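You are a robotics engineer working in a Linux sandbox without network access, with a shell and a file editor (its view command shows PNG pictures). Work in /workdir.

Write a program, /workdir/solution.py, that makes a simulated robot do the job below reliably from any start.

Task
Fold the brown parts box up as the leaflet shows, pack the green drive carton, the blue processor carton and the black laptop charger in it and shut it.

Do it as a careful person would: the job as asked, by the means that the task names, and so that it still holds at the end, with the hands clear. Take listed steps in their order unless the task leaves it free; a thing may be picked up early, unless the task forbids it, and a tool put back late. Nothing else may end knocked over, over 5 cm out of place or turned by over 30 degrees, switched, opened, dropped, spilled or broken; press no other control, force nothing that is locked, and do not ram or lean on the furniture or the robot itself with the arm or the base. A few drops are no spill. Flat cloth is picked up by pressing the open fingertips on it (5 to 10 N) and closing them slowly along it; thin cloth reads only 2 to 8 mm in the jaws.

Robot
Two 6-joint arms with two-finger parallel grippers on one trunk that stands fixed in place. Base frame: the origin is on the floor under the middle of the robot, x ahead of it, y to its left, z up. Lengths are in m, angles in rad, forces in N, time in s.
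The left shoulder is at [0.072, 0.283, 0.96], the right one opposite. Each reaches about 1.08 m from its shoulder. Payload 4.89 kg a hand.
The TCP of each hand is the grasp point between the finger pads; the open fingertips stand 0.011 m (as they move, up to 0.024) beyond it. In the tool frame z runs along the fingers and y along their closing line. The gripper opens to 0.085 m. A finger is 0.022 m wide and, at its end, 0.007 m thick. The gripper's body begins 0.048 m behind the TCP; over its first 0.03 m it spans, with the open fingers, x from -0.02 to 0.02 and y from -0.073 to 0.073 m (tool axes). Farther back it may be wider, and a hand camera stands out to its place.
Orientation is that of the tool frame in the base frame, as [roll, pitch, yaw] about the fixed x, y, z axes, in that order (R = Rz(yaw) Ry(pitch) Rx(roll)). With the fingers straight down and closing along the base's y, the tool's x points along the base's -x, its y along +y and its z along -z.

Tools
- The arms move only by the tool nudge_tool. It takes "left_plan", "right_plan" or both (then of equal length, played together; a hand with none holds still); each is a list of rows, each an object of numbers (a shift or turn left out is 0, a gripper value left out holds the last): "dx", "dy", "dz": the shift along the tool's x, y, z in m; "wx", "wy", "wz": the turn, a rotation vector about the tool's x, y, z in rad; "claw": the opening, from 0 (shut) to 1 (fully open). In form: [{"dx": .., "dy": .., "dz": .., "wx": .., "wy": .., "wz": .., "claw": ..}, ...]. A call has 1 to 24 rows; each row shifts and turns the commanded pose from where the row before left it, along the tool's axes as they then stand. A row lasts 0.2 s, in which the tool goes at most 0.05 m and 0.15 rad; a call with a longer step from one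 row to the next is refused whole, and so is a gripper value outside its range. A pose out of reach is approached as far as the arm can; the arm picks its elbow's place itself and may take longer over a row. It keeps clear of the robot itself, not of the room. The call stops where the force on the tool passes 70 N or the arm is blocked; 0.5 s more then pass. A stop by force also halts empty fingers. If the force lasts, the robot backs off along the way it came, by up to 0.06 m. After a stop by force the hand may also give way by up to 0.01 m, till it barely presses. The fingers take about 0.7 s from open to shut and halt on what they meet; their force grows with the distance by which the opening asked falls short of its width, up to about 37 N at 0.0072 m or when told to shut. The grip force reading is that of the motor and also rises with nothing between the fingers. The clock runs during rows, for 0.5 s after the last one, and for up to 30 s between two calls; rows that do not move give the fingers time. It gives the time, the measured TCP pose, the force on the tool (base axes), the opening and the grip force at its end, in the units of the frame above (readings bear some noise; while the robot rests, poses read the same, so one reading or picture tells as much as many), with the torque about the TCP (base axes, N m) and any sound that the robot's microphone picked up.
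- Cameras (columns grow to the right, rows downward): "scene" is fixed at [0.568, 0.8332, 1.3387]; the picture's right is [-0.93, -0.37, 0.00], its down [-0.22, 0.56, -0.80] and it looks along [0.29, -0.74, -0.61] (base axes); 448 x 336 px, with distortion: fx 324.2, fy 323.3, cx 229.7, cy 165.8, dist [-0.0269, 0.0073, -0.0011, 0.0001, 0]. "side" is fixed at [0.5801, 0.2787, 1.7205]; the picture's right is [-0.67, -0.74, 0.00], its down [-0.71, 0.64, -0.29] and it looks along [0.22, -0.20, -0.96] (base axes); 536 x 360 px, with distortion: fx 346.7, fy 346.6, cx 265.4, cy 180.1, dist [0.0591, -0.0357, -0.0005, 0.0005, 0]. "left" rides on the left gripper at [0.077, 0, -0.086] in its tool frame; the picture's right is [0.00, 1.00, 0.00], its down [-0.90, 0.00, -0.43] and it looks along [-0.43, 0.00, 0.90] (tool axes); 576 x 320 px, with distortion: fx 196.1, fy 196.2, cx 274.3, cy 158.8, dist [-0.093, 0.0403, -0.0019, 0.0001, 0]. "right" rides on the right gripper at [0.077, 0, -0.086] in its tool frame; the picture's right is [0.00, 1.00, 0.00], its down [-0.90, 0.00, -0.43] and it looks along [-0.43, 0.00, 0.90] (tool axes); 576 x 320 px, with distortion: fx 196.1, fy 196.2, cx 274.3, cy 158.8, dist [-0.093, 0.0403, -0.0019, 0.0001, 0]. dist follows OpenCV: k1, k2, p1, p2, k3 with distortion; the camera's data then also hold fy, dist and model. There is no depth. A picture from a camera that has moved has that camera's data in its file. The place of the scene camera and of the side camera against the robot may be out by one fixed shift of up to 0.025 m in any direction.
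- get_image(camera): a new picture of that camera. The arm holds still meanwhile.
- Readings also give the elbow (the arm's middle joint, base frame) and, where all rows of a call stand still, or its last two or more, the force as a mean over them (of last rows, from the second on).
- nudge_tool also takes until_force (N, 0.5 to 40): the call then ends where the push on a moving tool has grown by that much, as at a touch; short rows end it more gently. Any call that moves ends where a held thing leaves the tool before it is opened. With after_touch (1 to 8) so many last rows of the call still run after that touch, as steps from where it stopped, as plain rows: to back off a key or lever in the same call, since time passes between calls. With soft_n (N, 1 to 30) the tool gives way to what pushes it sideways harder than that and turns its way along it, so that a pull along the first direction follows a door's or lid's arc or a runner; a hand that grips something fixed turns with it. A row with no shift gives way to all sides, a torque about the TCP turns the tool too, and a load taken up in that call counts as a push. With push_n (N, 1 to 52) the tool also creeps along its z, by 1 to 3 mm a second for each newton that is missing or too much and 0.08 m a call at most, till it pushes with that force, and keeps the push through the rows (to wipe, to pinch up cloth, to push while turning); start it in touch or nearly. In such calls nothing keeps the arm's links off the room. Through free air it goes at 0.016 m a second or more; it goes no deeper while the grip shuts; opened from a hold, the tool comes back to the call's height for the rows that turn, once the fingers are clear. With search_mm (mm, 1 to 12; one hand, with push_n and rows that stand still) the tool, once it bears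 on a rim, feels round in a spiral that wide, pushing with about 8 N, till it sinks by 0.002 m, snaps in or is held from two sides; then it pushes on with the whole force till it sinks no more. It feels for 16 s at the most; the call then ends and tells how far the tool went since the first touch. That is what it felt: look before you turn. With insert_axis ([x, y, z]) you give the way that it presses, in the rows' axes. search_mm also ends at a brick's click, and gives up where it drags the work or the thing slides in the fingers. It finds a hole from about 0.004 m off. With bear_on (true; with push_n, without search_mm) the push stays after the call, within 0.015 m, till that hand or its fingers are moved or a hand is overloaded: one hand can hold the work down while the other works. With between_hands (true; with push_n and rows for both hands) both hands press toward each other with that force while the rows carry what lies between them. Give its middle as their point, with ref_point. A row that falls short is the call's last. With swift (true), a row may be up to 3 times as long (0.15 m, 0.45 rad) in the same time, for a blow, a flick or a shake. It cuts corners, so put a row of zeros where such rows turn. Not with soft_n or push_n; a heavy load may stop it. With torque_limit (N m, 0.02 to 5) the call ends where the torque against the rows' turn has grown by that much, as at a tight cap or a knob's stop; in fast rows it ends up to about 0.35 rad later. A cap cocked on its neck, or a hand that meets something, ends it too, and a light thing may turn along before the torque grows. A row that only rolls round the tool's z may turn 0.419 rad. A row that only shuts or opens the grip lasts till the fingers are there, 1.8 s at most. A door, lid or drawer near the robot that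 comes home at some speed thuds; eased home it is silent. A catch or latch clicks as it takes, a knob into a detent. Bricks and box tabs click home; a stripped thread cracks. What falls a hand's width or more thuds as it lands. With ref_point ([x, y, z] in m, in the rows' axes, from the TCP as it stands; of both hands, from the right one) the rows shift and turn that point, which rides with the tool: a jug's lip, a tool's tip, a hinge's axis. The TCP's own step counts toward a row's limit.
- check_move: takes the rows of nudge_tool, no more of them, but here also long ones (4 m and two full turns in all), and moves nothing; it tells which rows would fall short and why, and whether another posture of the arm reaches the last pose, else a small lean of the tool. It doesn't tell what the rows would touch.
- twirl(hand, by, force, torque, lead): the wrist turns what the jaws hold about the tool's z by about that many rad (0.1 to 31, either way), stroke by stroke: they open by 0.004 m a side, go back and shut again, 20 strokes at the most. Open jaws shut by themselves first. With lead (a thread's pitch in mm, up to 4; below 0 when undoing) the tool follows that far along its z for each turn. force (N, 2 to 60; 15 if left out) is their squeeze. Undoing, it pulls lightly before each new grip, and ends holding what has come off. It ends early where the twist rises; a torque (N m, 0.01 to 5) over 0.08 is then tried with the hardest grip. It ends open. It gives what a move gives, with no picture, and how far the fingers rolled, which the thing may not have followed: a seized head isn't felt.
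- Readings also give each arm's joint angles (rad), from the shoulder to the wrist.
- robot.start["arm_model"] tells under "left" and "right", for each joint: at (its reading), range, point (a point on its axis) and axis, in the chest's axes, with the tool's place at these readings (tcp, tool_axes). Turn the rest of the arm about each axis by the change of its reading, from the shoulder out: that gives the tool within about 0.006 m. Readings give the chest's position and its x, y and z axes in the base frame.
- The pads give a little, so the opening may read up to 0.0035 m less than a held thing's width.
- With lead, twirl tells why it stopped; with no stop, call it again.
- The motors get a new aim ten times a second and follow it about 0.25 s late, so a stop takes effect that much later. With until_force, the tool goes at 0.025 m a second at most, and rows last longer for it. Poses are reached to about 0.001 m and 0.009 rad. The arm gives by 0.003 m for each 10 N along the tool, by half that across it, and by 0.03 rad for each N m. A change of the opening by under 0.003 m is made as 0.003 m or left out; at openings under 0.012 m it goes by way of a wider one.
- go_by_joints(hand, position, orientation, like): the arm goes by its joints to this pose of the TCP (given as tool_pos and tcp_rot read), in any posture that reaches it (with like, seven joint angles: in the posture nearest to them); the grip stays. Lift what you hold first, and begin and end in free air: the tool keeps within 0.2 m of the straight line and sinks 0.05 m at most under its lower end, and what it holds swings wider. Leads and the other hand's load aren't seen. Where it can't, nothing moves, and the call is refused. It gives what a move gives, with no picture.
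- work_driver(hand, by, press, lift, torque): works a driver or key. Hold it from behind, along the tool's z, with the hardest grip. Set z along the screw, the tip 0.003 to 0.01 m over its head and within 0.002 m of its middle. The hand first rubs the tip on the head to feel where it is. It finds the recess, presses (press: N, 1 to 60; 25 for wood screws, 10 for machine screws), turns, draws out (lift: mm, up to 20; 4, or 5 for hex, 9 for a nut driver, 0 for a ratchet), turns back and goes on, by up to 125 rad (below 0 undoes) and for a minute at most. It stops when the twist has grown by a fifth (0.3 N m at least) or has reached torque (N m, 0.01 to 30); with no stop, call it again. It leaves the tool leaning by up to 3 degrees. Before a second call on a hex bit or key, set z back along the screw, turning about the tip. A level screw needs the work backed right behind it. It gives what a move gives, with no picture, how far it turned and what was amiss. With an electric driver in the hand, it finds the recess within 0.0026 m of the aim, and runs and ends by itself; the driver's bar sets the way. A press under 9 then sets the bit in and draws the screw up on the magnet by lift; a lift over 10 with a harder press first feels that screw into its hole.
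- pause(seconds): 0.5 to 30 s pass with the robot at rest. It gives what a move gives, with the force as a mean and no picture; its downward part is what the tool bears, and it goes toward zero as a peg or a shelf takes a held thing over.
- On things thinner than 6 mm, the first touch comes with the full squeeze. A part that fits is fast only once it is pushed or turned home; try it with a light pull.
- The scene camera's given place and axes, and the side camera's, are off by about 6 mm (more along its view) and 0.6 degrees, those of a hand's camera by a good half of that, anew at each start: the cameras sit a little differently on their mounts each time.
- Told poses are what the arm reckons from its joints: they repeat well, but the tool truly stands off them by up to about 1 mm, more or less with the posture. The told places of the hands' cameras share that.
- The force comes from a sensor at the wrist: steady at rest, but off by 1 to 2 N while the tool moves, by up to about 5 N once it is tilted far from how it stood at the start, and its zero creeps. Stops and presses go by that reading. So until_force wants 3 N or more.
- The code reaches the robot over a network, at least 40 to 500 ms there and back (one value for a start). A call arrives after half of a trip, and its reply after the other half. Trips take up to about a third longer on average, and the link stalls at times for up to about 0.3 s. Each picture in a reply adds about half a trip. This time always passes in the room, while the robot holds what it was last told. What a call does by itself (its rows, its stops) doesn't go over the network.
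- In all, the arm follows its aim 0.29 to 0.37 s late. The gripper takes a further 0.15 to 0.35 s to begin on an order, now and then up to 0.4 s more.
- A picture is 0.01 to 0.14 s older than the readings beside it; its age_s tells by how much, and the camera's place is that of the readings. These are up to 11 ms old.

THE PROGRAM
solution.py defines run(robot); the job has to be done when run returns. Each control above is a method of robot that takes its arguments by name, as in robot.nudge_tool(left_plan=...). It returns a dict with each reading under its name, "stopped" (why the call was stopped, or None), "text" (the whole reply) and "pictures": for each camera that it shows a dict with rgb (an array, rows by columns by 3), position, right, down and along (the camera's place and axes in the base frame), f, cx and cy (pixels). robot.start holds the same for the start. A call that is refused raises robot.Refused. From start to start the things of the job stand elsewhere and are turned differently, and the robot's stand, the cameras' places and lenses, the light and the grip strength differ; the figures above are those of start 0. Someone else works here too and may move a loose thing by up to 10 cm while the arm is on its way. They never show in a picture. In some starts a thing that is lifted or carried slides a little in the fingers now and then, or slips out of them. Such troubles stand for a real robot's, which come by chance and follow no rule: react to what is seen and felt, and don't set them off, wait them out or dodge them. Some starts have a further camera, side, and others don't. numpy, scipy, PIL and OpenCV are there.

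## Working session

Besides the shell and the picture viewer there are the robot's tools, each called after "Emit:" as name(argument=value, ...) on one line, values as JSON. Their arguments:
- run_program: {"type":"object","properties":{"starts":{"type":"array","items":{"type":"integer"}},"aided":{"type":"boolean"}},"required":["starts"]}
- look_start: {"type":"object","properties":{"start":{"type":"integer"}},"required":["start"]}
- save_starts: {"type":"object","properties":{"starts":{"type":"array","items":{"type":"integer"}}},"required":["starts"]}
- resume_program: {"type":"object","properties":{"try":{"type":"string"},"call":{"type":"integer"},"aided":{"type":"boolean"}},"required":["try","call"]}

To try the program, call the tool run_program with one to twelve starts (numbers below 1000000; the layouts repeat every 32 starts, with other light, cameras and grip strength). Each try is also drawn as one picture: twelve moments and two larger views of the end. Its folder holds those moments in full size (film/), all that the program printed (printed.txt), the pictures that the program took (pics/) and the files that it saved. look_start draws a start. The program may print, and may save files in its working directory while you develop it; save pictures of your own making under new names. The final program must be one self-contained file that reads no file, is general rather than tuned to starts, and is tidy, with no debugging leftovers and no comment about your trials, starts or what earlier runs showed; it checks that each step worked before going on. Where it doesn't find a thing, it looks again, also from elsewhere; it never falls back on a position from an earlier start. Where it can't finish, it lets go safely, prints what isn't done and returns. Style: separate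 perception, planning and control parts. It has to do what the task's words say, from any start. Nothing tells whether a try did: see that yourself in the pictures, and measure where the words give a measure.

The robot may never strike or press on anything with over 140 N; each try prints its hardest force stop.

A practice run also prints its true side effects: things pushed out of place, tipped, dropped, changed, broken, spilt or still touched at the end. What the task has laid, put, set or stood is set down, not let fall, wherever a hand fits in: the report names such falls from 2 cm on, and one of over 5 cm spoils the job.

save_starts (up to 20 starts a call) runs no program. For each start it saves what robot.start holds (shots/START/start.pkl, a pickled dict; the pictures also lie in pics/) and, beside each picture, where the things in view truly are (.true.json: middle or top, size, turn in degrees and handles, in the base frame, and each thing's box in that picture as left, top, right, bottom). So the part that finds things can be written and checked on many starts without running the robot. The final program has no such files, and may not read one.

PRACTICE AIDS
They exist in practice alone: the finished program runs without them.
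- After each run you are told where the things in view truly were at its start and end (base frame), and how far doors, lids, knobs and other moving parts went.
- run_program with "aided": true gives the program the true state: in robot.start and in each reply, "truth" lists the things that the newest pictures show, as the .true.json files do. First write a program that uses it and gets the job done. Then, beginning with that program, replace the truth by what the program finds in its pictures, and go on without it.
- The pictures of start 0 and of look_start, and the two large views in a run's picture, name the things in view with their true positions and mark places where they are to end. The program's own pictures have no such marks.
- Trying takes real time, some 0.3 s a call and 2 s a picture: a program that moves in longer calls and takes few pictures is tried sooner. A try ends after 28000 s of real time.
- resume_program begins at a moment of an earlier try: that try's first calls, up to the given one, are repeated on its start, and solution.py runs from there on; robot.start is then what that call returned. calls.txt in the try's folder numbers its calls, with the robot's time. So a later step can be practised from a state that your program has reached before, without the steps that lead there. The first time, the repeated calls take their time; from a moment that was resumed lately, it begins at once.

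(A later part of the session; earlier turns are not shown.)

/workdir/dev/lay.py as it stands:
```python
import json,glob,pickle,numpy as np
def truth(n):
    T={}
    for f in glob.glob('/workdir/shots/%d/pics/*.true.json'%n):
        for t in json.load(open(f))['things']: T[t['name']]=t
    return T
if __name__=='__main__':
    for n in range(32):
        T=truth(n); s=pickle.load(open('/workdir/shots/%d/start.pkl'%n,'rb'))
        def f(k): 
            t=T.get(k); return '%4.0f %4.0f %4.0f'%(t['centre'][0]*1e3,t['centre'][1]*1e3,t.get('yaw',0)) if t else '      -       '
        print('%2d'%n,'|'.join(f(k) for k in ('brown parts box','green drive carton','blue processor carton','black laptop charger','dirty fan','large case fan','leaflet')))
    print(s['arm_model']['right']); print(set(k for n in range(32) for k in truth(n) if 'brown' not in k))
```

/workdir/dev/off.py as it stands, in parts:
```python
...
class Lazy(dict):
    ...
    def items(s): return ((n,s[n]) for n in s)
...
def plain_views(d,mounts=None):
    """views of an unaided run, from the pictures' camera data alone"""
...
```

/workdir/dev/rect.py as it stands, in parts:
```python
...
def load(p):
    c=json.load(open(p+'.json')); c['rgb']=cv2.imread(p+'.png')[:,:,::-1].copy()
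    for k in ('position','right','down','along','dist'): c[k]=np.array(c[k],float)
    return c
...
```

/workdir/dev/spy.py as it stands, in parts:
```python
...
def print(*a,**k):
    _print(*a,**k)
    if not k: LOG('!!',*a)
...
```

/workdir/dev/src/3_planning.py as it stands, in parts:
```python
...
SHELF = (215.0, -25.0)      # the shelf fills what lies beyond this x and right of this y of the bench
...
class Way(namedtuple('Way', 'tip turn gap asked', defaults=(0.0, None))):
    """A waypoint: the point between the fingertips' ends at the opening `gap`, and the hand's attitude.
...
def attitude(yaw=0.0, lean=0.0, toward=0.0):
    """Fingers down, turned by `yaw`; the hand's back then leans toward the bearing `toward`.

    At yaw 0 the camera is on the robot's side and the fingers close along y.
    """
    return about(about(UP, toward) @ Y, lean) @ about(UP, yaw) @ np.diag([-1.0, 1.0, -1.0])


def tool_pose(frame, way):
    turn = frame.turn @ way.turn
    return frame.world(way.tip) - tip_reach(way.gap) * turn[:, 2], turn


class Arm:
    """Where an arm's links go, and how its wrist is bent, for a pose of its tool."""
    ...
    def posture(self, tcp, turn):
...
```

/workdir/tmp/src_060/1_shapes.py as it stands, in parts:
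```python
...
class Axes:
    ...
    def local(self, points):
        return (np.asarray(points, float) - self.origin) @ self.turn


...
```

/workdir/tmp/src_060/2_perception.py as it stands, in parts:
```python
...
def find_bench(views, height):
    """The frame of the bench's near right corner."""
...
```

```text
truly, at the end (base frame, m): brown parts box middle [0.736, 0.056, 0.741], turned 0.0 degrees; green drive carton middle [0.696, 0.057, 0.752], turned -91.0 degrees; brown parts box inside top [0.736, 0.058, 0.743], turned 0.0 degrees; blue processor carton middle [0.766, 0.088, 0.753], turned 0.0 degrees; black laptop charger middle [0.764, 0.028, 0.756], turned -1.0 degrees; brown parts box wall top middle [0.735, -0.017, 0.793], turned to 81.0 degrees (shut 90.0, open 0.0); brown parts box lid flap middle [0.736, -0.009, 0.773], turned to 87.8 degrees (shut 90.0, open 0.0); brown parts box front wall middle [0.735, -0.02, 0.767], turned to 89.5 degrees (shut 90.0, open 0.0); brown parts box inner wall middle [0.735, -0.013, 0.768], turned to 98.1 degrees (shut 90.0, open 0.0); brown parts box lid middle [0.736, 0.063, 0.793], turned to 91.9 degrees (shut 90.0, open 0.0); brown parts box right front ear middle [0.797, -0.017, 0.767], turned to 89.6 degrees (shut 90.0, open 0.0); brown parts box left front ear middle [0.674, -0.017, 0.767], turned to 89.6 degrees (shut 90.0, open 0.0); brown parts box right lid wing middle [0.822, 0.06, 0.774], turned to 91.1 degrees (shut 90.0, open 0.0); brown parts box left lid wing middle [0.65, 0.06, 0.774], turned to 92.2 degrees (shut 90.0, open 0.0); brown parts box right side middle [0.827, 0.056, 0.767], turned to 90.6 degrees (shut 90.0, open 0.0); brown parts box left side middle [0.644, 0.057, 0.767], turned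 to 90.5 degrees (shut 90.0, open 0.0)
truly, parts that move: large fan rotor turns from 0 (shut) to 360 (open) degrees: 0 at the start, 0 to 0 on the way, 0 at the end; brown parts box left back ear turns from 90 (shut) to 0 (open) degrees: 0 at the start, -44.6 to 165.1 on the way, 96.1 at the end; brown parts box left side turns from 90 (shut) to 0 (open) degrees: -0 at the start, -2.8 to 150.7 on the way, 90.5 at the end; brown parts box left lid wing turns from 90 (shut) to 0 (open) degrees: 0 at the start, -3.7 to 154.8 on the way, 92.2 at the end; brown parts box back wall turns from 90 (shut) to 0 (open) degrees: -0 at the start, -0.1 to 90.6 on the way, 90.5 at the end; brown parts box left front ear turns from 90 (shut) to 0 (open) degrees: -0 at the start, -44.6 to 160.7 on the way, 89.6 at the end; brown parts box lid turns from 90 (shut) to 0 (open) degrees: 0 at the start, -1 to 92.3 on the way, 91.9 at the end; small fan rotor turns from 0 (shut) to 360 (open) degrees: 0 at the start, 0 to 0 on the way, 0 at the end
The box is folded, packed and shut.

start 171706: the program ran to its end; ended at 808 s after 323 calls; force stops 0; side effects: none; picture: runs/060_start171706/film.png
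truly, at the start (base frame, m): brown parts box middle [0.765, 0.128, 0.741], turned -13.0 degrees; green drive carton middle [0.825, -0.148, 0.749], turned 141.0 degrees; brown parts box inside top [0.766, 0.129, 0.743], turned -13.0 degrees; blue processor carton middle [0.699, -0.105, 0.75], turned 30.0 degrees; black laptop charger middle [0.995, -0.103, 0.753], turned -61.0 degrees; brown parts box left back ear middle [0.674, 0.253, 0.741], turned to 0.0 degrees (shut 90.0, open 0.0); brown parts box left side middle [0.651, 0.154, 0.741], turned to -0.0 degrees (shut 90.0, open 0.0); brown parts box back wall middle [0.788, 0.227, 0.741], turned to -0.0 degrees (shut 90.0, open 0.0); brown parts box left lid wing middle [0.706, 0.349, 0.741], turned to 0.0 degrees (shut 90.0, open 0.0); brown parts box left front ear middle [0.628, 0.054, 0.741], turned to -0.0 degrees (shut 90.0, open 0.0); brown parts box lid middle [0.809, 0.322, 0.741], turned to 0.0 degrees (shut 90.0, open 0.0); brown parts box front wall middle [0.742, 0.028, 0.741], turned to -0.0 degrees (shut 90.0, open 0.0); brown parts box wall top middle [0.736, 0.0, 0.741], turned to -0.0 degrees (shut 90.0, open 0.0); brown parts box right back ear middle [0.902, 0.201, 0.741], turned to 0.0 degrees (shut 90.0, open 0.0); brown parts box inner wall middle [0.73, -0.028, 0.741], turned to -0.0 degrees (shut 90.0, open 0.0); brown parts box right side middle [0.879, 0.102, 0.741], turned to 0.0 degrees (shut 90.0, open 0.0)
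truly, at the end (base frame, m): brown parts box middle [0.736, 0.111, 0.741], turned 0.0 degrees; green drive carton middle [0.696, 0.113, 0.752], turned 90.0 degrees; brown parts box inside top [0.736, 0.113, 0.743], turned 0.0 degrees; blue processor carton middle [0.765, 0.144, 0.753], turned 90.0 degrees; black laptop charger middle [0.766, 0.084, 0.756], turned 1.0 degrees; brown parts box wall top middle [0.736, 0.038, 0.793], turned to 79.5 degrees (shut 90.0, open 0.0); brown parts box lid flap middle [0.736, 0.046, 0.773], turned to 87.7 degrees (shut 90.0, open 0.0); brown parts box inner wall middle [0.736, 0.042, 0.769], turned to 99.6 degrees (shut 90.0, open 0.0); brown parts box front wall middle [0.736, 0.035, 0.767], turned to 89.5 degrees (shut 90.0, open 0.0); brown parts box lid middle [0.736, 0.118, 0.793], turned to 92.0 degrees (shut 90.0, open 0.0); brown parts box left front ear middle [0.674, 0.038, 0.767], turned to 89.6 degrees (shut 90.0, open 0.0); brown parts box right front ear middle [0.798, 0.038, 0.767], turned to 89.6 degrees (shut 90.0, open 0.0); brown parts box left lid wing middle [0.65, 0.115, 0.774], turned to 92.3 degrees (shut 90.0, open 0.0); brown parts box right lid wing middle [0.822, 0.115, 0.774], turned to 91.7 degrees (shut 90.0, open 0.0); brown parts box right side middle [0.827, 0.112, 0.767], turned to 90.5 degrees (shut 90.0, open 0.0); brown parts box left side middle [0.645, 0.111, 0.767], turned to 90.3 degrees (shut 90.0, open 0.0)
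truly, parts that move: brown parts box left back ear turns from 90 (shut) to 0 (open) degrees: 0 at the start, -45.1 to 166.3 on the way, 89.8 at the end; brown parts box left side turns from 90 (shut) to 0 (open) degrees: -0 at the start, -1.9 to 150.8 on the way, 90.3 at the end; brown parts box back wall turns from 90 (shut) to 0 (open) degrees: -0 at the start, -0.1 to 90.5 on the way, 90.4 at the end; brown parts box left lid wing turns from 90 (shut) to 0 (open) degrees: 0 at the start, -5.1 to 154.3 on the way, 92.3 at the end; brown parts box left front ear turns from 90 (shut) to 0 (open) degrees: -0 at the start, -45.1 to 160.7 on the way, 89.6 at the end; brown parts box lid turns from 90 (shut) to 0 (open) degrees: 0 at the start, -0.7 to 92.2 on the way, 92 at the end; brown parts box front wall turns from 90 (shut) to 0 (open) degrees: -0 at the start, -0 to 90.9 on the way, 89.5 at the end; brown parts box wall top turns from 90 (shut) to 0 (open) degrees: -0 at the start, -0 to 98.6 on the way, 79.5 at the end
Trying again, as the fingers don't get round the blue processor carton.
The box is folded, packed and shut.

start 592959: the program ran to its end; ended at 808 s after 318 calls; force stops 0; side effects: none; picture: runs/060_start592959/film.png
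truly, at the start (base frame, m): brown parts box middle [0.779, 0.168, 0.741], turned 17.0 degrees; green drive carton middle [0.717, -0.064, 0.749], turned -25.0 degrees; brown parts box inside top [0.778, 0.169, 0.743], turned 17.0 degrees; blue processor carton middle [0.67, -0.154, 0.75], turned 5.0 degrees; black laptop charger middle [0.886, -0.142, 0.753], turned -15.0 degrees; brown parts box back wall middle [0.749, 0.265, 0.741], turned to -0.0 degrees (shut 90.0, open 0.0); brown parts box left back ear middle [0.637, 0.23, 0.741], turned to 0.0 degrees (shut 90.0, open 0.0); brown parts box lid middle [0.72, 0.358, 0.741], turned to 0.0 degrees (shut 90.0, open 0.0); brown parts box left lid wing middle [0.617, 0.33, 0.741], turned to 0.0 degrees (shut 90.0, open 0.0); brown parts box left side middle [0.667, 0.133, 0.741], turned to 0.0 degrees (shut 90.0, open 0.0); brown parts box right back ear middle [0.861, 0.299, 0.741], turned to 0.0 degrees (shut 90.0, open 0.0); brown parts box right lid wing middle [0.821, 0.393, 0.741], turned to 0.0 degrees (shut 90.0, open 0.0); brown parts box lid flap middle [0.693, 0.446, 0.741], turned to 0.0 degrees (shut 90.0, open 0.0); large fan rotor middle [0.91, -0.38, 0.961], turned to 0.0 degrees (shut 0.0, open 360.0); large case fan middle [0.91, -0.38, 0.96], turned -90.0 degrees; brown parts box right side middle [0.891, 0.202, 0.741], turned to 0.0 degrees (shut 90.0, open 0.0)
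truly, at the end (base frame, m): brown parts box middle [0.686, 0.113, 0.741], turned 0.0 degrees; green drive carton middle [0.646, 0.115, 0.752], turned 90.0 degrees; brown parts box inside top [0.686, 0.114, 0.743], turned 0.0 degrees; blue processor carton middle [0.715, 0.146, 0.753], turned 0.0 degrees; black laptop charger middle [0.715, 0.085, 0.756], turned 0.0 degrees; brown parts box wall top middle [0.686, 0.039, 0.793], turned to 81.1 degrees (shut 90.0, open 0.0); brown parts box lid flap middle [0.686, 0.048, 0.772], turned to 87.6 degrees (shut 90.0, open 0.0); brown parts box front wall middle [0.686, 0.036, 0.767], turned to 89.5 degrees (shut 90.0, open 0.0); brown parts box inner wall middle [0.686, 0.043, 0.768], turned to 98.0 degrees (shut 90.0, open 0.0); brown parts box lid middle [0.686, 0.12, 0.793], turned to 92.1 degrees (shut 90.0, open 0.0); brown parts box right front ear middle [0.748, 0.039, 0.767], turned to 89.6 degrees (shut 90.0, open 0.0); brown parts box left front ear middle [0.624, 0.039, 0.767], turned to 89.6 degrees (shut 90.0, open 0.0); brown parts box left lid wing middle [0.6, 0.117, 0.773], turned to 92.3 degrees (shut 90.0, open 0.0); brown parts box right lid wing middle [0.773, 0.117, 0.773], turned to 90.5 degrees (shut 90.0, open 0.0); brown parts box right side middle [0.778, 0.113, 0.767], turned to 90.6 degrees (shut 90.0, open 0.0); brown parts box left side middle [0.595, 0.113, 0.767], turned to 90.5 degrees (shut 90.0, open 0.0)
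truly, parts that move: brown parts box back wall turns from 90 (shut) to 0 (open) degrees: -0 at the start, -0.1 to 90.5 on the way, 90.4 at the end; brown parts box left back ear turns from 90 (shut) to 0 (open) degrees: 0 at the start, -45.5 to 169.6 on the way, 91.5 at the end; brown parts box lid turns from 90 (shut) to 0 (open) degrees: 0 at the start, -0.6 to 92.2 on the way, 92.1 at the end; brown parts box left lid wing turns from 90 (shut) to 0 (open) degrees: 0 at the start, -3.8 to 154.3 on the way, 92.3 at the end; brown parts box left side turns from 90 (shut) to 0 (open) degrees: 0 at the start, -1.7 to 150.9 on the way, 90.5 at the end; brown parts box right back ear turns from 90 (shut) to 0 (open) degrees: 0 at the start, -54.8 to 165.6 on the way, 90.1 at the end; brown parts box right lid wing turns from 90 (shut) to 0 (open) degrees: 0 at the start, 0 to 151.4 on the way, 90.5 at the end; brown parts box lid flap turns from 90 (shut) to 0 (open) degrees: 0 at the start, 0 to 137 on the way, 87.6 at the end
The box is folded, packed and shut.

start 109182: the program ran to its end; ended at 767 s after 299 calls; force stops 0; side effects: none; picture: runs/060_start109182/film.png
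truly, at the start (base frame, m): brown parts box middle [0.792, 0.103, 0.741], turned -1.0 degrees; green drive carton middle [0.836, -0.16, 0.749], turned 72.0 degrees; brown parts box inside top [0.792, 0.104, 0.743], turned -1.0 degrees; blue processor carton middle [0.716, -0.152, 0.75], turned 17.0 degrees; black laptop charger middle [0.962, -0.099, 0.753], turned 86.0 degrees; brown parts box left lid wing middle [0.691, 0.308, 0.741], turned to 0.0 degrees (shut 90.0, open 0.0); brown parts box left back ear middle [0.677, 0.207, 0.741], turned to 0.0 degrees (shut 90.0, open 0.0); brown parts box lid middle [0.797, 0.302, 0.741], turned to 0.0 degrees (shut 90.0, open 0.0); large fan rotor middle [0.96, -0.38, 0.961], turned to 0.0 degrees (shut 0.0, open 360.0); large case fan middle [0.96, -0.38, 0.96], turned -90.0 degrees; brown parts box back wall middle [0.794, 0.205, 0.741], turned to -0.0 degrees (shut 90.0, open 0.0); brown parts box lid flap middle [0.799, 0.394, 0.741], turned to 0.0 degrees (shut 90.0, open 0.0); brown parts box left side middle [0.675, 0.106, 0.741], turned to 0.0 degrees (shut 90.0, open 0.0); small fan rotor middle [0.96, -0.52, 0.961], turned to 0.0 degrees (shut 0.0, open 360.0); small case fan middle [0.96, -0.52, 0.96], turned -90.0 degrees; brown parts box right lid wing middle [0.903, 0.302, 0.741], turned to 0.0 degrees (shut 90.0, open 0.0)
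truly, at the end (base frame, m): brown parts box middle [0.687, 0.111, 0.741], turned 0.0 degrees; green drive carton middle [0.645, 0.113, 0.752], turned -90.0 degrees; brown parts box inside top [0.687, 0.112, 0.743], turned 0.0 degrees; blue processor carton middle [0.716, 0.143, 0.753], turned 90.0 degrees; black laptop charger middle [1.026, -0.144, 0.753], turned 85.0 degrees; brown parts box lid flap middle [0.689, 0.338, 0.871], turned to 80.9 degrees (shut 90.0, open 0.0); brown parts box lid middle [0.688, 0.288, 0.811], turned to -0.5 degrees (shut 90.0, open 0.0); brown parts box right lid wing middle [0.775, 0.279, 0.829], turned to 91.9 degrees (shut 90.0, open 0.0); brown parts box left lid wing middle [0.602, 0.28, 0.829], turned to 92.8 degrees (shut 90.0, open 0.0); brown parts box wall top middle [0.687, 0.037, 0.793], turned to 80.4 degrees (shut 90.0, open 0.0); dirty fan middle [0.71, 0.56, 0.752], turned -90.0 degrees; brown parts box right front ear middle [0.749, 0.037, 0.767], turned to 89.6 degrees (shut 90.0, open 0.0); brown parts box front wall middle [0.687, 0.034, 0.767], turned to 89.5 degrees (shut 90.0, open 0.0); brown parts box inner wall middle [0.687, 0.041, 0.769], turned to 98.7 degrees (shut 90.0, open 0.0); knurled thumb nut middle [0.805, 0.685, 0.841], turned -90.0 degrees; brown parts box left front ear middle [0.625, 0.038, 0.767], turned to 89.6 degrees (shut 90.0, open 0.0)
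truly, parts that move: brown parts box left lid wing turns from 90 (shut) to 0 (open) degrees: 0 at the start, -4.2 to 154.9 on the way, 92.8 at the end; brown parts box left back ear turns from 90 (shut) to 0 (open) degrees: 0 at the start, -44.3 to 166.2 on the way, 96.7 at the end; brown parts box lid turns from 90 (shut) to 0 (open) degrees: 0 at the start, -0.5 to 0.1 on the way, -0.5 at the end; large fan rotor turns from 0 (shut) to 360 (open) degrees: 0 at the start, 0 to 0 on the way, 0 at the end; brown parts box back wall turns from 90 (shut) to 0 (open) degrees: -0 at the start, -0.1 to 87.4 on the way, 34.9 at the end; brown parts box lid flap turns from 90 (shut) to 0 (open) degrees: 0 at the start, 0 to 135.9 on the way, 80.9 at the end; brown parts box left side turns from 90 (shut) to 0 (open) degrees: 0 at the start, -2.8 to 150.6 on the way, 90.5 at the end; small fan rotor turns from 0 (shut) to 360 (open) degrees: 0 at the start, 0 to 0 on the way, 0 at the end
Trying again, as the black laptop charger is hemmed in.
Trying again, as the black laptop charger is hemmed in.
Trying again, as the black laptop charger is hemmed in.
Trying again, as the black laptop charger is hemmed in.
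Trying again, as the black laptop charger is hemmed in.
Stopped, as the black laptop charger is hemmed in. Not done: pack the black laptop charger; push the box fully onto the bench; shut the lid.

start 686308: the program ran to its end; ended at 860 s after 317 calls; force stops 0; side effects: none; picture: runs/060_start686308/film.png
truly, at the start (base frame, m): brown parts box middle [0.762, 0.123, 0.741], turned 16.0 degrees; green drive carton middle [0.718, -0.146, 0.749], turned 74.0 degrees; brown parts box inside top [0.761, 0.124, 0.743], turned 16.0 degrees; blue processor carton middle [0.632, -0.133, 0.75], turned 86.0 degrees; black laptop charger middle [0.902, -0.141, 0.753], turned -174.0 degrees; brown parts box left lid wing middle [0.602, 0.287, 0.741], turned to 0.0 degrees (shut 90.0, open 0.0); large fan rotor middle [0.91, -0.38, 0.961], turned to 0.0 degrees (shut 0.0, open 360.0); brown parts box left back ear middle [0.62, 0.187, 0.741], turned to 0.0 degrees (shut 90.0, open 0.0); large case fan middle [0.91, -0.38, 0.96], turned -90.0 degrees; brown parts box lid middle [0.705, 0.314, 0.741], turned to 0.0 degrees (shut 90.0, open 0.0); brown parts box lid flap middle [0.679, 0.403, 0.741], turned to 0.0 degrees (shut 90.0, open 0.0); brown parts box back wall middle [0.733, 0.221, 0.741], turned to -0.0 degrees (shut 90.0, open 0.0); brown parts box left front ear middle [0.678, -0.009, 0.741], turned to -0.0 degrees (shut 90.0, open 0.0); brown parts box left side middle [0.649, 0.09, 0.741], turned to 0.0 degrees (shut 90.0, open 0.0); brown parts box inner wall middle [0.807, -0.03, 0.741], turned to -0.0 degrees (shut 90.0, open 0.0); brown parts box right lid wing middle [0.806, 0.347, 0.741], turned to 0.0 degrees (shut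 90.0, open 0.0)
truly, at the end (base frame, m): brown parts box middle [0.687, 0.111, 0.741], turned 0.0 degrees; green drive carton middle [0.645, 0.113, 0.752], turned 89.0 degrees; brown parts box inside top [0.687, 0.112, 0.743], turned 0.0 degrees; blue processor carton middle [0.716, 0.143, 0.753], turned 90.0 degrees; black laptop charger middle [0.715, 0.081, 0.756], turned 0.0 degrees; brown parts box wall top middle [0.686, 0.037, 0.793], turned to 80.3 degrees (shut 90.0, open 0.0); brown parts box lid flap middle [0.686, 0.046, 0.772], turned to 87.6 degrees (shut 90.0, open 0.0); brown parts box front wall middle [0.686, 0.034, 0.767], turned to 89.5 degrees (shut 90.0, open 0.0); brown parts box inner wall middle [0.686, 0.041, 0.769], turned to 98.8 degrees (shut 90.0, open 0.0); brown parts box lid middle [0.687, 0.118, 0.793], turned to 92.0 degrees (shut 90.0, open 0.0); brown parts box right front ear middle [0.748, 0.037, 0.767], turned to 89.6 degrees (shut 90.0, open 0.0); brown parts box left front ear middle [0.624, 0.038, 0.767], turned to 89.6 degrees (shut 90.0, open 0.0); brown parts box right lid wing middle [0.773, 0.114, 0.774], turned to 92.1 degrees (shut 90.0, open 0.0); brown parts box left lid wing middle [0.601, 0.115, 0.774], turned to 92.7 degrees (shut 90.0, open 0.0); brown parts box right side middle [0.778, 0.11, 0.767], turned to 90.6 degrees (shut 90.0, open 0.0); brown parts box left side middle [0.596, 0.111, 0.767], turned to 90.6 degrees (shut 90.0, open 0.0)
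truly, parts that move: brown parts box left lid wing turns from 90 (shut) to 0 (open) degrees: 0 at the start, -3.5 to 154.8 on the way, 92.7 at the end; large fan rotor turns from 0 (shut) to 360 (open) degrees: 0 at the start, 0 to 0 on the way, 0 at the end; brown parts box left back ear turns from 90 (shut) to 0 (open) degrees: 0 at the start, -44.6 to 165.3 on the way, 89.8 at the end; brown parts box lid turns from 90 (shut) to 0 (open) degrees: 0 at the start, -0.6 to 92.2 on the way, 92 at the end; brown parts box lid flap turns from 90 (shut) to 0 (open) degrees: 0 at the start, 0 to 136.5 on the way, 87.6 at the end; brown parts box back wall turns from 90 (shut) to 0 (open) degrees: -0 at the start, -0 to 90.5 on the way, 90.4 at the end; brown parts box left front ear turns from 90 (shut) to 0 (open) degrees: -0 at the start, -44.6 to 162.4 on the way, 89.6 at the end; brown parts box left side turns from 90 (shut) to 0 (open) degrees: 0 at the start, -3 to 150.6 on the way, 90.6 at the end
The box is folded, packed and shut.
```

View /workdir/runs/060_start109182/film.png

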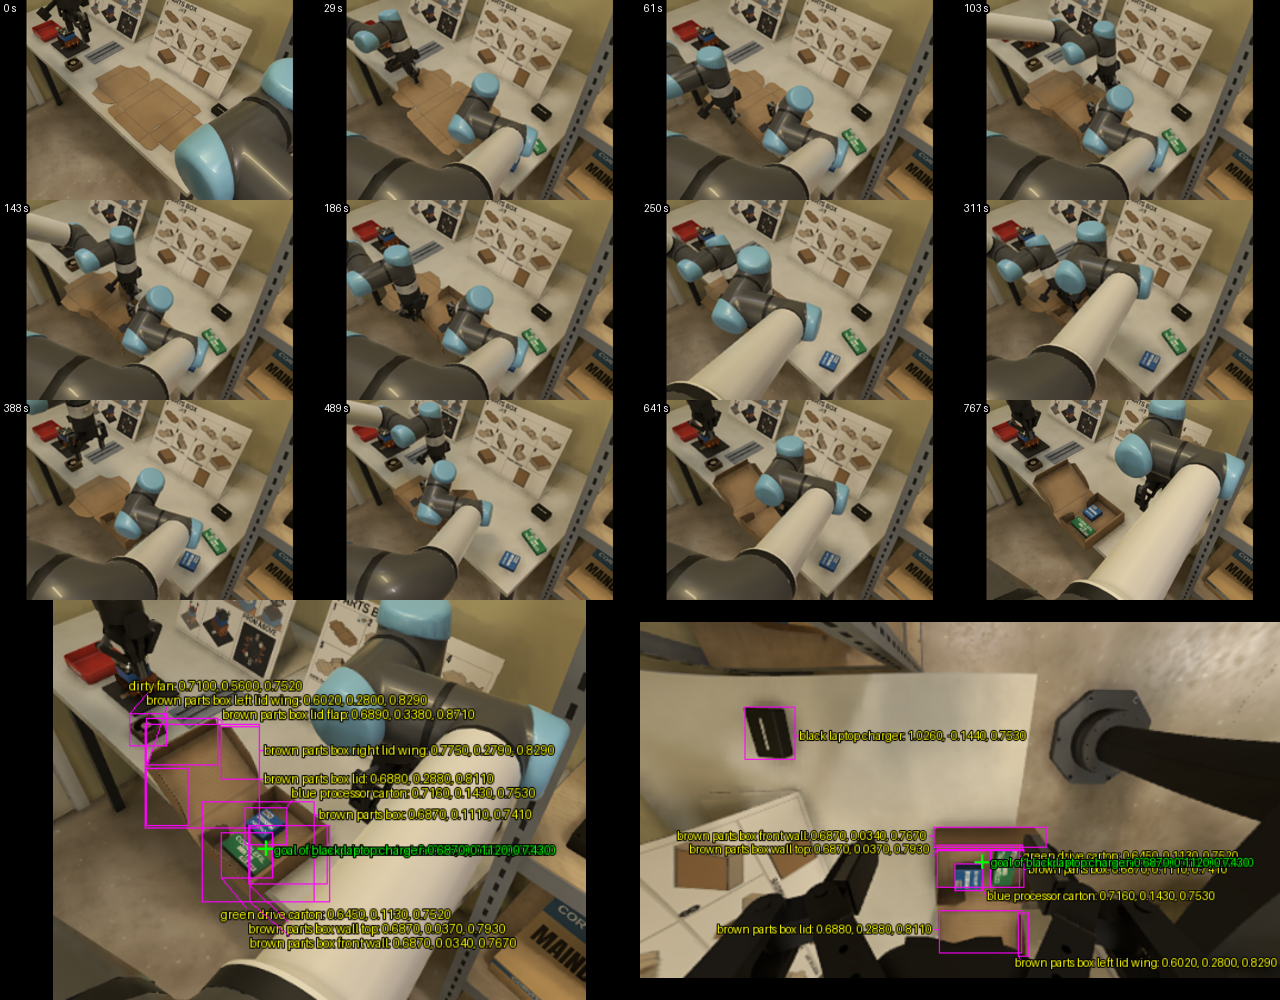

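```bash
cd /workdir && ls runs/060_start109182 runs/060_start109182/film; tail -60 runs/060_start109182/calls.txt | cut -c1-150; cat dev/spy.py | head -120; cat dev/off.py
```

```text
runs/060_start109182:
calls.txt
film
film.png
pics
printed.txt
solution.py

runs/060_start109182/film:
00_0s.png
01_29s.png
02_61s.png
03_103s.png
04_143s.png
05_186s.png
06_250s.png
07_311s.png
08_388s.png
09_489s.png
10_641s.png
11_767s.png
240 656.0 s get_image
241 657.8 s nudge_tool
242 661.4 s nudge_tool
243 661.6 s get_image
244 665.0 s nudge_tool
245 665.3 s get_image
246 667.1 s nudge_tool
247 670.1 s nudge_tool
248 672.8 s nudge_tool
249 674.2 s nudge_tool
250 678.1 s nudge_tool
251 679.6 s nudge_tool
252 683.3 s nudge_tool
253 685.0 s nudge_tool
254 687.4 s nudge_tool
255 691.0 s nudge_tool
256 691.2 s get_image
257 692.8 s nudge_tool
258 696.5 s nudge_tool
259 696.7 s get_image
260 703.1 s nudge_tool
261 705.6 s nudge_tool
262 705.8 s get_image
263 707.7 s nudge_tool
264 710.2 s nudge_tool
265 712.0 s nudge_tool
266 714.1 s nudge_tool
267 719.8 s nudge_tool
268 721.0 s nudge_tool
269 721.2 s get_image
270 723.5 s nudge_tool
271 723.7 s get_image
272 724.0 s get_image
273 728.1 s nudge_tool
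274 730.1 s nudge_tool
275 730.3 s get_image
276 732.6 s nudge_tool
277 732.8 s get_image
278 733.1 s get_image
279 737.0 s nudge_tool
280 739.1 s nudge_tool
281 739.3 s get_image
282 741.6 s nudge_tool
283 741.8 s get_image
284 742.1 s get_image
285 746.2 s nudge_tool
286 748.2 s nudge_tool
287 748.5 s get_image
288 750.7 s nudge_tool
289 751.0 s get_image
290 751.3 s get_image
291 755.5 s nudge_tool
292 757.5 s nudge_tool
293 757.7 s get_image
294 760.0 s nudge_tool
295 760.2 s get_image
296 760.5 s get_image
297 764.7 s nudge_tool
298 766.7 s nudge_tool
299 767.0 s get_image


# ======== DEV ONLY ========
import sys, json, time, traceback
ABBR={'left side':'Ls','right side':'Rs','left front ear':'Lfe','right front ear':'Rfe','left back ear':'Lbe','right back ear':'Rbe','front wall':'fw','wall top':'wt','inner wall':'iw','back wall':'bw','lid':'lid','lid flap':'flap','left lid wing':'Lw','right lid wing':'Rw'}
def LOG(*a):
    with open('log.txt','a') as o: print(*a,file=o)
def V(v,n=1): return '['+' '.join('%.*f'%(n,a) for a in v)+']'
class Spy:
    def __init__(s,robot,n0=0):
        s.robot=robot; s.start=robot.start; s.Refused=robot.Refused; s.n=n0; s.T={}; s.last={}; s.job=None; s.see(robot.start); s.clock=0
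    def see(s,r):
        s.now={t['name'].replace('brown parts box ',''):t for t in r.get('truth',[])}; s.T.update(s.now)
    def where(s):
        f=sys._getframe(2)
        while f and not (f.f_locals.get('self') is s.job and s.job is not None): f=f.f_back
        return '%s:%d'%(f.f_code.co_name,f.f_lineno-JOB0) if f else ''
    def ch(s,k,v,tol):
        v=np.array(v,float)
        if k in s.last and np.all(np.abs(v-s.last[k])<tol): return False
        s.last[k]=v; return True
    def __getattr__(s,name):
        def call(**kw):
            r=getattr(s.robot,name)(**kw); s.n+=1; s.see(r); out=[]
            B=s.job.box or Frame(0,0,740.,0)
            if 'left_tool_pos' in r:
                s.clock=r['clock']
                for h in SIDES:
                    g=r[h+'_finger_gap']*1e3; R=Rotation.from_euler('xyz',r[h+'_tcp_rot']).as_matrix()
                    tip=B.local(1000*np.array(r[h+'_tool_pos'])+R[:,2]*tip_reach(min(max(g,0),85))); F=(np.array(r[h+'_contact_force'])-s.job.hands.zero[h])@B.turn
                    if s.ch(h,list(tip)+list(F/2)+[g],1.5 if h+'_plan' in kw else 4): out.append(h[0].upper()+V(tip)+(V(F) if np.linalg.norm(F)>1.2 else '')+('g%.1f'%g if g>.5 else '')+('/%.0fN'%r[h+'_finger_force'] if g>.5 and r[h+'_finger_force']>3 else ''))
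            out+=['%s=%.0f'%(v,s.now[k]['now']) for k,v in ABBR.items() if k in s.now and s.ch(k,[s.now[k]['now']],1.5)]
            b=s.now.get('brown parts box')
            if b is not None:
                v=list(B.local(np.array(b['centre'])*1000))+[wrap(b['yaw']-B.yaw),b['tilt']]
                if s.ch('box',v,1.3): out.append('box'+V(v,0))
            for t in THINGS:
                b=s.now.get(t.name)
                if b is not None and s.ch(t.name,list(np.array(b['centre'])*1000)+[b['yaw'],b['tilt']],3): out.append(t.colour+V(list(B.local(np.array(b['centre'])*1000))+[wrap(b['yaw']-B.yaw),b['tilt']],0))
            extra=[l[:150] for l in r['text'].split('\n') if not l.startswith(('left_','right_','chest','left joints','right joints','clock','taken','hardest press','stops so far','left mean','right mean'))] if name!='get_image' else [kw['camera']+' pic']
            if out or (extra and name!='get_image') or name=='pause': LOG('#%d %s'%(s.n,s.where()),' '.join(out),' '.join(extra).replace('the force on the tool changed by as much as was asked; the commanded pose now l','touch ')[:90])
            return r
        return call
JOB0=Job.__init__.__code__.co_firstlineno
def state_of(job):
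    return dict(bench=list(job.bench or []),box=list(job.box or []),bends=dict(job.bends),mounts={k:list(v) for k,v in job.hands.mounts.items()},pp=list(job.packing_place) if job.packing_place is not None else None,packed={t.colour:list(f) for t,f in job.things.items()},bearing=job.hands.bearing,zero={k:list(v) for k,v in job.hands.zero.items()})
def restore(job,st):
    job.bench=Frame(*st['bench']); job.box=Frame(*st['box']); job.bends=st['bends']; job.bends.update({k:v for k,v in {'top':80,'inner':99}.items() if st['k']>10}); job.bends.update({k:88 for k in job.bends if 'ear' in k}); job.packing_place=np.array(st['pp'])
    for k,v in st['mounts'].items(): job.hands.mounts[k][:]=v
    job.packed={t for i,t in enumerate(THINGS) if st['k']>17+i}
    job.things={t:Frame(*st['packed'][t.colour]) for t in THINGS if t.colour in st['packed']}
    job.hands.bearing={k:tuple(v) for k,v in st['bearing'].items()}; job.hands.zero={k:np.array(v) for k,v in st['zero'].items()}
_looks=looks_bent; _fit=fit_box; _cal=calibrate; _look=Hands.look
def looks_bent(views,frame,bends,name):
    sc=np.array(bend_scores(views,frame,bends,name)); ok=_looks(views,frame,bends,name)
    LOG('   looks',name,'%.0f'%bends[name],'OK' if ok else 'NO',V(sc-sc[:3].max(),0)); return ok or LENIENT
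def fit_box(views,frame,bends,loose=()):
    t=time.process_time(); f=_fit(views,frame,bends,loose); b=SPY.T.get('brown parts box')
    LOG('   fit moved',V(frame.place_of(f.frame)),'true',V(f.frame.place_of(Frame(b['centre'][0]*1e3,b['centre'][1]*1e3,740,b['yaw']))) if b else '','sup %.2f'%support(f),' '.join('%s=%.0f'%(''.join(w[0] for w in k.split()) if ' ' in k else k,v) for k,v in f.bends.items() if k in loose),'%.1fs'%(time.process_time()-t))
    FITS.append(dict(n=SPY.n,views=[v.n for v in views],frame=list(frame),bends=dict(bends),mounts=[list(v.mount) for v in views],truth={k:(t.get('now'),t.get('centre'),t.get('yaw')) for k,t in SPY.T.items()}))
    json.dump(FITS,open('fits.json','w'))
    return f
def calibrate(groups,mounts):
    t=time.process_time(); fr=_cal(groups,mounts); b=SPY.T.get('brown parts box')
    LOG('   calib',*[V(list(m[:3])+list(np.degrees(m[3:])),2) for m in mounts.values()],'true',V(fr[-1].place_of(Frame(b['centre'][0]*1e3,b['centre'][1]*1e3,740,b['yaw']))) if b else '','%.1fs'%(time.process_time()-t)); return fr
def look(self,side):
    v=_look(self,side); v.n=SPY.n; LOOKS[SPY.n]=dict(side=side,tcp=list(self.pose(side)[0]),turn=self.pose(side)[1].tolist(),gap=self.gap(side),mount=list(v.mount),box=list(SPY.job.box or []),bench=list(SPY.job.bench or []),truth={t.colour:[*SPY.T[t.name]['centre'],SPY.T[t.name]['yaw'],SPY.T[t.name]['tilt']] for t in THINGS if t.name in SPY.T}); json.dump(LOOKS,open('looks.json','w')); return v
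Hands.look=look
_find=find_thing; _fitt=fit_thing; QS=[]
def fit_thing(*a):
    r=_fitt(*a); QS.append(r[0]); return r
def find_thing(views,thing,area,xs,ys,**k):
    QS.clear(); t=time.process_time(); f=_find(views,thing,area,xs,ys,**k); b=SPY.T.get(thing.name); e=''
    if f and b: e=f.place_of(Frame(b['centre'][0]*1e3,b['centre'][1]*1e3,740,b['yaw'])); e[2]=wrap(e[2],thing.period); e=V(e)
    LOG('   find',thing.colour,'q',V(QS,2),e if f else 'NONE'); return f
_fallen=find_fallen; FALLS=[]
def find_fallen(views,thing,area,box):
    t=time.process_time(); f=_fallen(views,thing,area,box); b=SPY.T.get(thing.name)
    FALLS.append(dict(views=[v.n for v in views],thing=THINGS.index(thing),area=list(area),box=list(box),truth=b)); json.dump(FALLS,open('falls.json','w'))
    LOG('   fallen',thing.colour,len(views),'NONE' if f is None else V(box.local(f.origin),0)+' tilt %.0f'%np.degrees(np.arccos(abs(f.turn[2,2]))),'true',V(box.local(np.array(b['centre'])*1e3),0)+' tilt %s'%b['tilt'] if b else '','%.1fs'%(time.process_time()-t)); return f
FITS=[]; LOOKS={}
_print=print
def print(*a,**k):
    _print(*a,**k)
    if not k: LOG('!!',*a)
def run(robot):
    global SPY
    SPY=spy=Spy(robot,RESUME['n'] if RESUME else 0); job=spy.job=Job(spy); steps=job.steps(); states={}
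    if RESUME: restore(job,RESUME)
    for k,(title,step) in enumerate(steps):
        if k<(RESUME['k'] if RESUME else 0): continue
        states[k]=dict(state_of(job),n=spy.n,k=k); json.dump(states,open('states.json','w'))
        if k>=UNTIL: break
        LOG('== %d %s (t=%.0f) bench %s box %s'%(k,title,spy.clock,V(job.bench or []),V(job.box or [])))
        try: job.attempt(step)
        except (Setback,robot.Refused) as e:
            print('STOPPED at',k,title,':',e); job.let_go(); return
        except Exception:
            LOG(traceback.format_exc()); raise
    LOG('== end t=%.0f'%spy.clock,' '.join('%s=%.0f'%(v,spy.T[k]['now']) for k,v in ABBR.items() if k in spy.T))
import sys,json,glob,time; sys.path.insert(0,'/workdir/dev')
from lay import truth
exec(''.join(open(f).read() for f in sorted(glob.glob('/workdir/dev/src/*.py'))))
np.set_printoptions(precision=1,suppress=True,linewidth=200)
class Lazy(dict):
    def __getitem__(s,n): return dict.__getitem__(s,n)()
    def items(s): return ((n,s[n]) for n in s)
def load_views(d,mounts=None):
    d=d if '/' in d else 'runs/'+d
    L=json.load(open(d+'/looks.json')); out=Lazy()
    fs=[f[:-4] for f in sorted(glob.glob(d+'/pics/*.png'),key=lambda f:(int(f.split('/')[-1].split('_')[0]),f)) if '/000_' not in f][-len(L):]
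    def one(n,l,p):
        assert p.endswith(l['side']); c=json.load(open(p+'.json')); c['rgb']=cv2.imread(p+'.png')[:,:,::-1].copy()
        v=View(c,mounts[l['side']] if mounts else np.array(l['mount']),np.array(l['tcp']),np.array(l['turn']),l['gap']); v.side=l['side']; v.n=int(n); return v
    for (n,l),p in zip(L.items(),fs): out[int(n)]=partial(one,n,l,p)
    return out
def classes(v):
    im=np.zeros(v.shape+(3,),np.uint8)+60
    for k,c in dict(bench=(255,255,255),card=(40,120,200),green=(0,255,0),blue=(255,0,0)).items(): im[v.colours[k]]=c
    im[v.free<.5]=(90,0,90); return im
def raw(v): return v.picture['rgb'][:,:,::-1].copy()
def sheet(ims,cols,sc=1,name='tmp/a.png'):
    ims=[cv2.resize(i,None,fx=sc,fy=sc,interpolation=cv2.INTER_AREA if sc<1 else cv2.INTER_CUBIC) for i in ims]
    while len(ims)%cols: ims.append(ims[0]*0)
    cv2.imwrite(name,np.vstack([np.hstack(ims[i:i+cols]) for i in range(0,len(ims),cols)]))
def plain_views(d,mounts=None):
    """views of an unaided run, from the pictures' camera data alone"""
    out=Lazy(); M=mounts or {'left':np.zeros(6),'right':np.zeros(6)}
    A=np.array([[0,1,0],[-0.90,0,-0.43],[-0.43,0,0.90]]); A/=np.linalg.norm(A,axis=1)[:,None]
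    def one(p):
        c=json.load(open(p+'.json')); c['rgb']=cv2.imread(p+'.png')[:,:,::-1].copy(); side=p.split('_')[-1]
        turn=np.array([c['right'],c['down'],c['along']]).T@A
        v=View(c,M[side],1000*np.array(c['position'])-turn@CAMERA,turn,85.); v.side=side; return v
    for f in sorted(glob.glob('runs/'+d+'/pics/*.png')):
        n=int(f.split('/')[-1].split('_')[0])
        if n: out[n]=partial(one,f[:-4])
    return out
```

```bash
cd /workdir && ls shots | head -50 | tr '\n' ' '; cat dev/lay.py | head -30; ls dev; sed -n 324,345p dev/src/3_planning.py; grep -n "THINGS = " -A8 dev/src/1_shapes.py; grep -n "class Thing" -A32 dev/src/1_shapes.py
```

```text
0 1 10 11 12 13 14 15 16 17 18 19 2 20 21 22 23 24 25 26 27 28 29 3 30 31 4 5 6 7 8 9 import json,glob,pickle,numpy as np
def truth(n):
    T={}
    for f in glob.glob('/workdir/shots/%d/pics/*.true.json'%n):
        for t in json.load(open(f))['things']: T[t['name']]=t
    return T
if __name__=='__main__':
    for n in range(32):
        T=truth(n); s=pickle.load(open('/workdir/shots/%d/start.pkl'%n,'rb'))
        def f(k): 
            t=T.get(k); return '%4.0f %4.0f %4.0f'%(t['centre'][0]*1e3,t['centre'][1]*1e3,t.get('yaw',0)) if t else '      -       '
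        print('%2d'%n,'|'.join(f(k) for k in ('brown parts box','green drive carton','blue processor carton','black laptop charger','dirty fan','large case fan','leaflet')))
    print(s['arm_model']['right']); print(set(k for n in range(32) for k in truth(n) if 'brown' not in k))
build.py
cols.py
e.py
exp.py
kin.py
last
lay.py
off.py
rect.py
show.py
spy.py
src
sum
t_survey.py
t_survey2.py
t_things.py
v.py
xlib.py
                z = z / np.linalg.norm(z)
                yield thing.size[across], np.c_[np.cross(sign * y, z), sign * y, z]


def finger_points(frame, way):
    """Points throughout the fingers."""
    tcp, turn = tool_pose(frame, way)
    points = []
    for sections in (finger_sections(way.gap, -1), finger_sections(way.gap, 1)):
        for lower, upper in zip(sections, sections[1:]):
            a, b, c, d = np.moveaxis(np.linspace(lower, upper, 7), 1, 0)
            points.append(np.linspace(np.linspace(a, b, 5), np.linspace(c, d, 5), 4).reshape(-1, 3))
    return tcp + np.vstack(points) @ turn.T


def plan_rescue(arm, bench, thing, middle, solids):
    """The best grasp of a thing that lies any way among these solids: the thing as gripped, and the grasp; or None."""
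    options = []
    for grip, turn in grasp_axes(thing, middle):
        length, _, height = abs(turn.T @ middle.turn) @ thing.size
        on_edge = grip == thing.height
        for aside in np.array([0, -0.2, 0.2]) * length:
206:THINGS = (
207-    Thing('green drive carton', 'green', 100.0, 40.0, 18.0, 0.0, 40.0, 2.5, 6.0, (-42.0, 2.0)),
208-    Thing('blue processor carton', 'blue', 55.0, 55.0, 20.0, 0.0, 55.0, 2.5, 7.0, (28.0, 33.0)),
209-    Thing('black laptop charger', 'black', 72.0, 44.0, 26.0, 2.2, 72.0, 6.0, 11.0, (28.0, -28.0)),
210-)
178:class Thing(namedtuple('Thing', 'name colour length width height rounding grip squeeze grip_height berth slant',
179-                       defaults=(0.0,))):
180-    """A thing to pack. It is gripped over its `grip` side, which then lies along the box's x."""
181-
182-    @property
183-    def corners(self):
184-        return rectangle(-self.length / 2, self.length / 2, -self.width / 2, self.width / 2)
185-
186-    @property
187-    def size(self):
188-        return np.array([self.length, self.width, self.height])
189-
190-    @property
191-    def block(self):
192-        """The corners, from the middle."""
193-        return slab(self.corners, self.height) - self.height / 2 * UP
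194-
195-    @property
196-    def period(self):
197-        """The least turn that leaves its shape as it was."""
198-        return 90.0 if self.length == self.width else 180.0
199-
200-    @property
201-    def grip_yaw(self):
202-        """The hand's yaw in the thing's frame."""
203-        return 0.0 if self.grip == self.width else 90.0
204-
205-
206-THINGS = (
207-    Thing('green drive carton', 'green', 100.0, 40.0, 18.0, 0.0, 40.0, 2.5, 6.0, (-42.0, 2.0)),
208-    Thing('blue processor carton', 'blue', 55.0, 55.0, 20.0, 0.0, 55.0, 2.5, 7.0, (28.0, 33.0)),
209-    Thing('black laptop charger', 'black', 72.0, 44.0, 26.0, 2.2, 72.0, 6.0, 11.0, (28.0, -28.0)),
210-)
```

Emit:
save_starts(starts=[109182])

```text
shots/109182: start.pkl, pics/000_scene.true.json, pics/000_right.true.json, pics/000_left.true.json, pics/000_side.true.json
```

```bash
cd /workdir && python3 - <<'E'
import sys; sys.path.insert(0,'dev')
from off import *
import pickle
for n in list(range(32))+[109182]:
    T=truth(n)
    def f(k):
        t=T.get(k); return '%4.0f %4.0f'%(t['centre'][0]*1e3,t['centre'][1]*1e3) if t else '    -    '
    print(n,f('black laptop charger'),'|',f('large case fan'),end='  ;; ' if n%3!=2 else '\n')
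print()
print({k:(v['centre'],v.get('size')) for k,v in truth(109182).items() if 'brown' not in k})
print(set(k for n in range(32) for k in truth(n) if 'brown' not in k))
V=plain_views('060_start109182'); ks=list(V.keys()); print(ks[:8],ks[-8:])
b=find_bench([V[ks[0]],V[ks[1]]],740.); print(b)
s=pickle.load(open('shots/109182/start.pkl','rb'))
arm=Arm(s['arm_model']['right'],np.array(s['chest position'])); print(vars(arm))
tip=np.append(b.local([1026,-144,0])[:2],26); print(tip)
for lean,toward,yaw in itertools.product((35,45,52,56,60,65,70,75),(180,165,150,142,135),(-90,-125,130)):
    w=Way(tip,attitude(yaw,lean,toward)); p=arm.posture(*tool_pose(b,w))
    m=min(np.hypot(max(SHELF[0]-b.local(c)[0],0),max(b.local(c)[1]-SHELF[1],0))-r-10 for c,r in p.balls)
    if yaw==-90: print(lean,toward,'spare %.0f pitch %.0f roll %.0f shelf %.0f'%(p.spare,p.pitch,p.roll,m),'low %.0f'%min(b.local(c)[2]-r for c,r in p.balls))
E
```

```text
0  927 -143 |  910 -380  ;; 1  950  -28 |     -      ;; 2  923  -61 |  910 -380
3  844  -49 |  910 -330  ;; 4  902 -141 |     -      ;; 5  956 -229 |  910 -480
6  747  -88 |  960 -330  ;; 7  871 -137 |  910 -380  ;; 8  900 -135 |  910 -380
9  919 -127 |  910 -380  ;; 10  922 -133 |  960 -380  ;; 11  929  -95 |     -    
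12  909 -170 |  910 -380  ;; 13  706 -123 |  960 -330  ;; 14  959  -30 |  910 -380
15  924 -169 |     -      ;; 16  899  -94 |     -      ;; 17  890 -151 |  910 -380
18  962  -59 |  910 -380  ;; 19  928  -93 |     -      ;; 20  904 -159 |  910 -380
21  935 -133 |     -      ;; 22  968 -248 |     -      ;; 23  962 -168 |     -    
24  906 -122 |  910 -380  ;; 25  884 -171 |  910 -430  ;; 26  995 -103 |  960 -380
27  941  -98 |  910 -380  ;; 28  933 -162 |  910 -380  ;; 29  945 -206 |     -    
30  962  -99 |  960 -380  ;; 31  886 -142 |  910 -380  ;; 109182  962  -99 |  960 -380  ;; 
{'green drive carton': ([0.836, -0.16, 0.749], [0.1, 0.04, 0.018]), 'blue processor carton': ([0.716, -0.152, 0.75], [0.055, 0.055, 0.02]), 'black laptop charger': ([0.962, -0.099, 0.753], [0.072, 0.044, 0.026]), 'large fan rotor': ([0.96, -0.38, 0.961], None), 'large case fan': ([0.96, -0.38, 0.96], [0.12, 0.12, 0.025]), 'small fan rotor': ([0.96, -0.52, 0.961], None), 'small case fan': ([0.96, -0.52, 0.96], [0.08, 0.08, 0.025])}
{'blue processor carton', 'small fan rotor', 'ribbed parts rest', 'black laptop charger', 'large fan rotor', 'dirty fan', 'large case fan', 'knurled thumb nut', 'green drive carton', 'small case fan'}
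[2, 3, 6, 7, 10, 11, 23, 24] [329, 332, 334, 335, 339, 341, 342, 345]
Frame(x=np.float64(634.1102506407141), y=np.float64(-220.27534138825845), z=np.float64(740.0), yaw=np.float64(0.17481378386504018))
{'shoulder': array([  60.1, -420.1,  959.9]), 'offset': np.float64(134.05569999999994), 'upper': np.float64(425.0320067174124), 'fore': np.float64(391.91873003509244), 'wrist': np.float64(100.06177659571907), 'hand': np.float64(242.1083399999999), 'most_pitch': np.float64(273.000065434959), 'most_roll': np.float64(175.00021824019274)}
[392.1  75.1  26. ]
35 180 spare 50 pitch 148 roll 98 shelf -48 low 40
35 165 spare 35 pitch 142 roll 98 shelf -57 low 41
35 150 spare 11 pitch 128 roll 99 shelf -56 low 44
35 142 spare -4 pitch 114 roll 99 shelf -41 low 47
35 135 spare -18 pitch 109 roll 101 shelf -29 low 50
45 180 spare 70 pitch 165 roll 97 shelf -24 low 22
45 165 spare 51 pitch 158 roll 96 shelf -35 low 24
45 150 spare 23 pitch 144 roll 96 shelf -31 low 28
45 142 spare 5 pitch 131 roll 97 shelf -18 low 31
45 135 spare -11 pitch 118 roll 99 shelf -4 low 33
52 180 spare 77 pitch 176 roll 96 shelf -12 low 9
52 165 spare 56 pitch 168 roll 94 shelf -24 low 11
52 150 spare 25 pitch 153 roll 93 shelf -16 low 16
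52 142 spare 7 pitch 139 roll 94 shelf -2 low 20
52 135 spare -11 pitch 125 roll 96 shelf 12 low 19
56 180 spare 79 pitch 182 roll 96 shelf -7 low 2
56 165 spare 56 pitch 174 roll 92 shelf -19 low 4
56 150 spare 24 pitch 158 roll 91 shelf -8 low 9
56 142 spare 5 pitch 144 roll 92 shelf 6 low 13
56 135 spare -12 pitch 129 roll 95 shelf 20 low 10
60 180 spare 79 pitch 188 roll 95 shelf -4 low -5
60 165 spare 54 pitch 179 roll 91 shelf -15 low -3
60 150 spare 21 pitch 163 roll 89 shelf -2 low 2
60 142 spare 2 pitch 146 roll 90 shelf 14 low 6
60 135 spare -16 pitch 134 roll 92 shelf 28 low 2
65 180 spare 76 pitch 194 roll 95 shelf -1 low -24
65 165 spare 50 pitch 185 roll 89 shelf -12 low -22
65 150 spare 14 pitch 168 roll 85 shelf 5 low -16
65 142 spare -6 pitch 150 roll 86 shelf 22 low -9
65 135 spare -23 pitch 142 roll 88 shelf 38 low -9
70 180 spare 70 pitch 200 roll 94 shelf -0 low -49
70 165 spare 42 pitch 191 roll 86 shelf -11 low -47
70 150 spare 4 pitch 170 roll 81 shelf 10 low -43
70 142 spare -17 pitch 158 roll 81 shelf 30 low -37
70 135 spare -34 pitch 150 roll 83 shelf 46 low -29
75 180 spare 61 pitch 205 roll 93 shelf -2 low -74
75 165 spare 32 pitch 196 roll 84 shelf -12 low -73
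75 150 spare -9 pitch 173 roll 77 shelf 15 low -70
75 142 spare -32 pitch 167 roll 75 shelf 36 low -66
75 135 spare -50 pitch 160 roll 76 shelf 55 low -60
```

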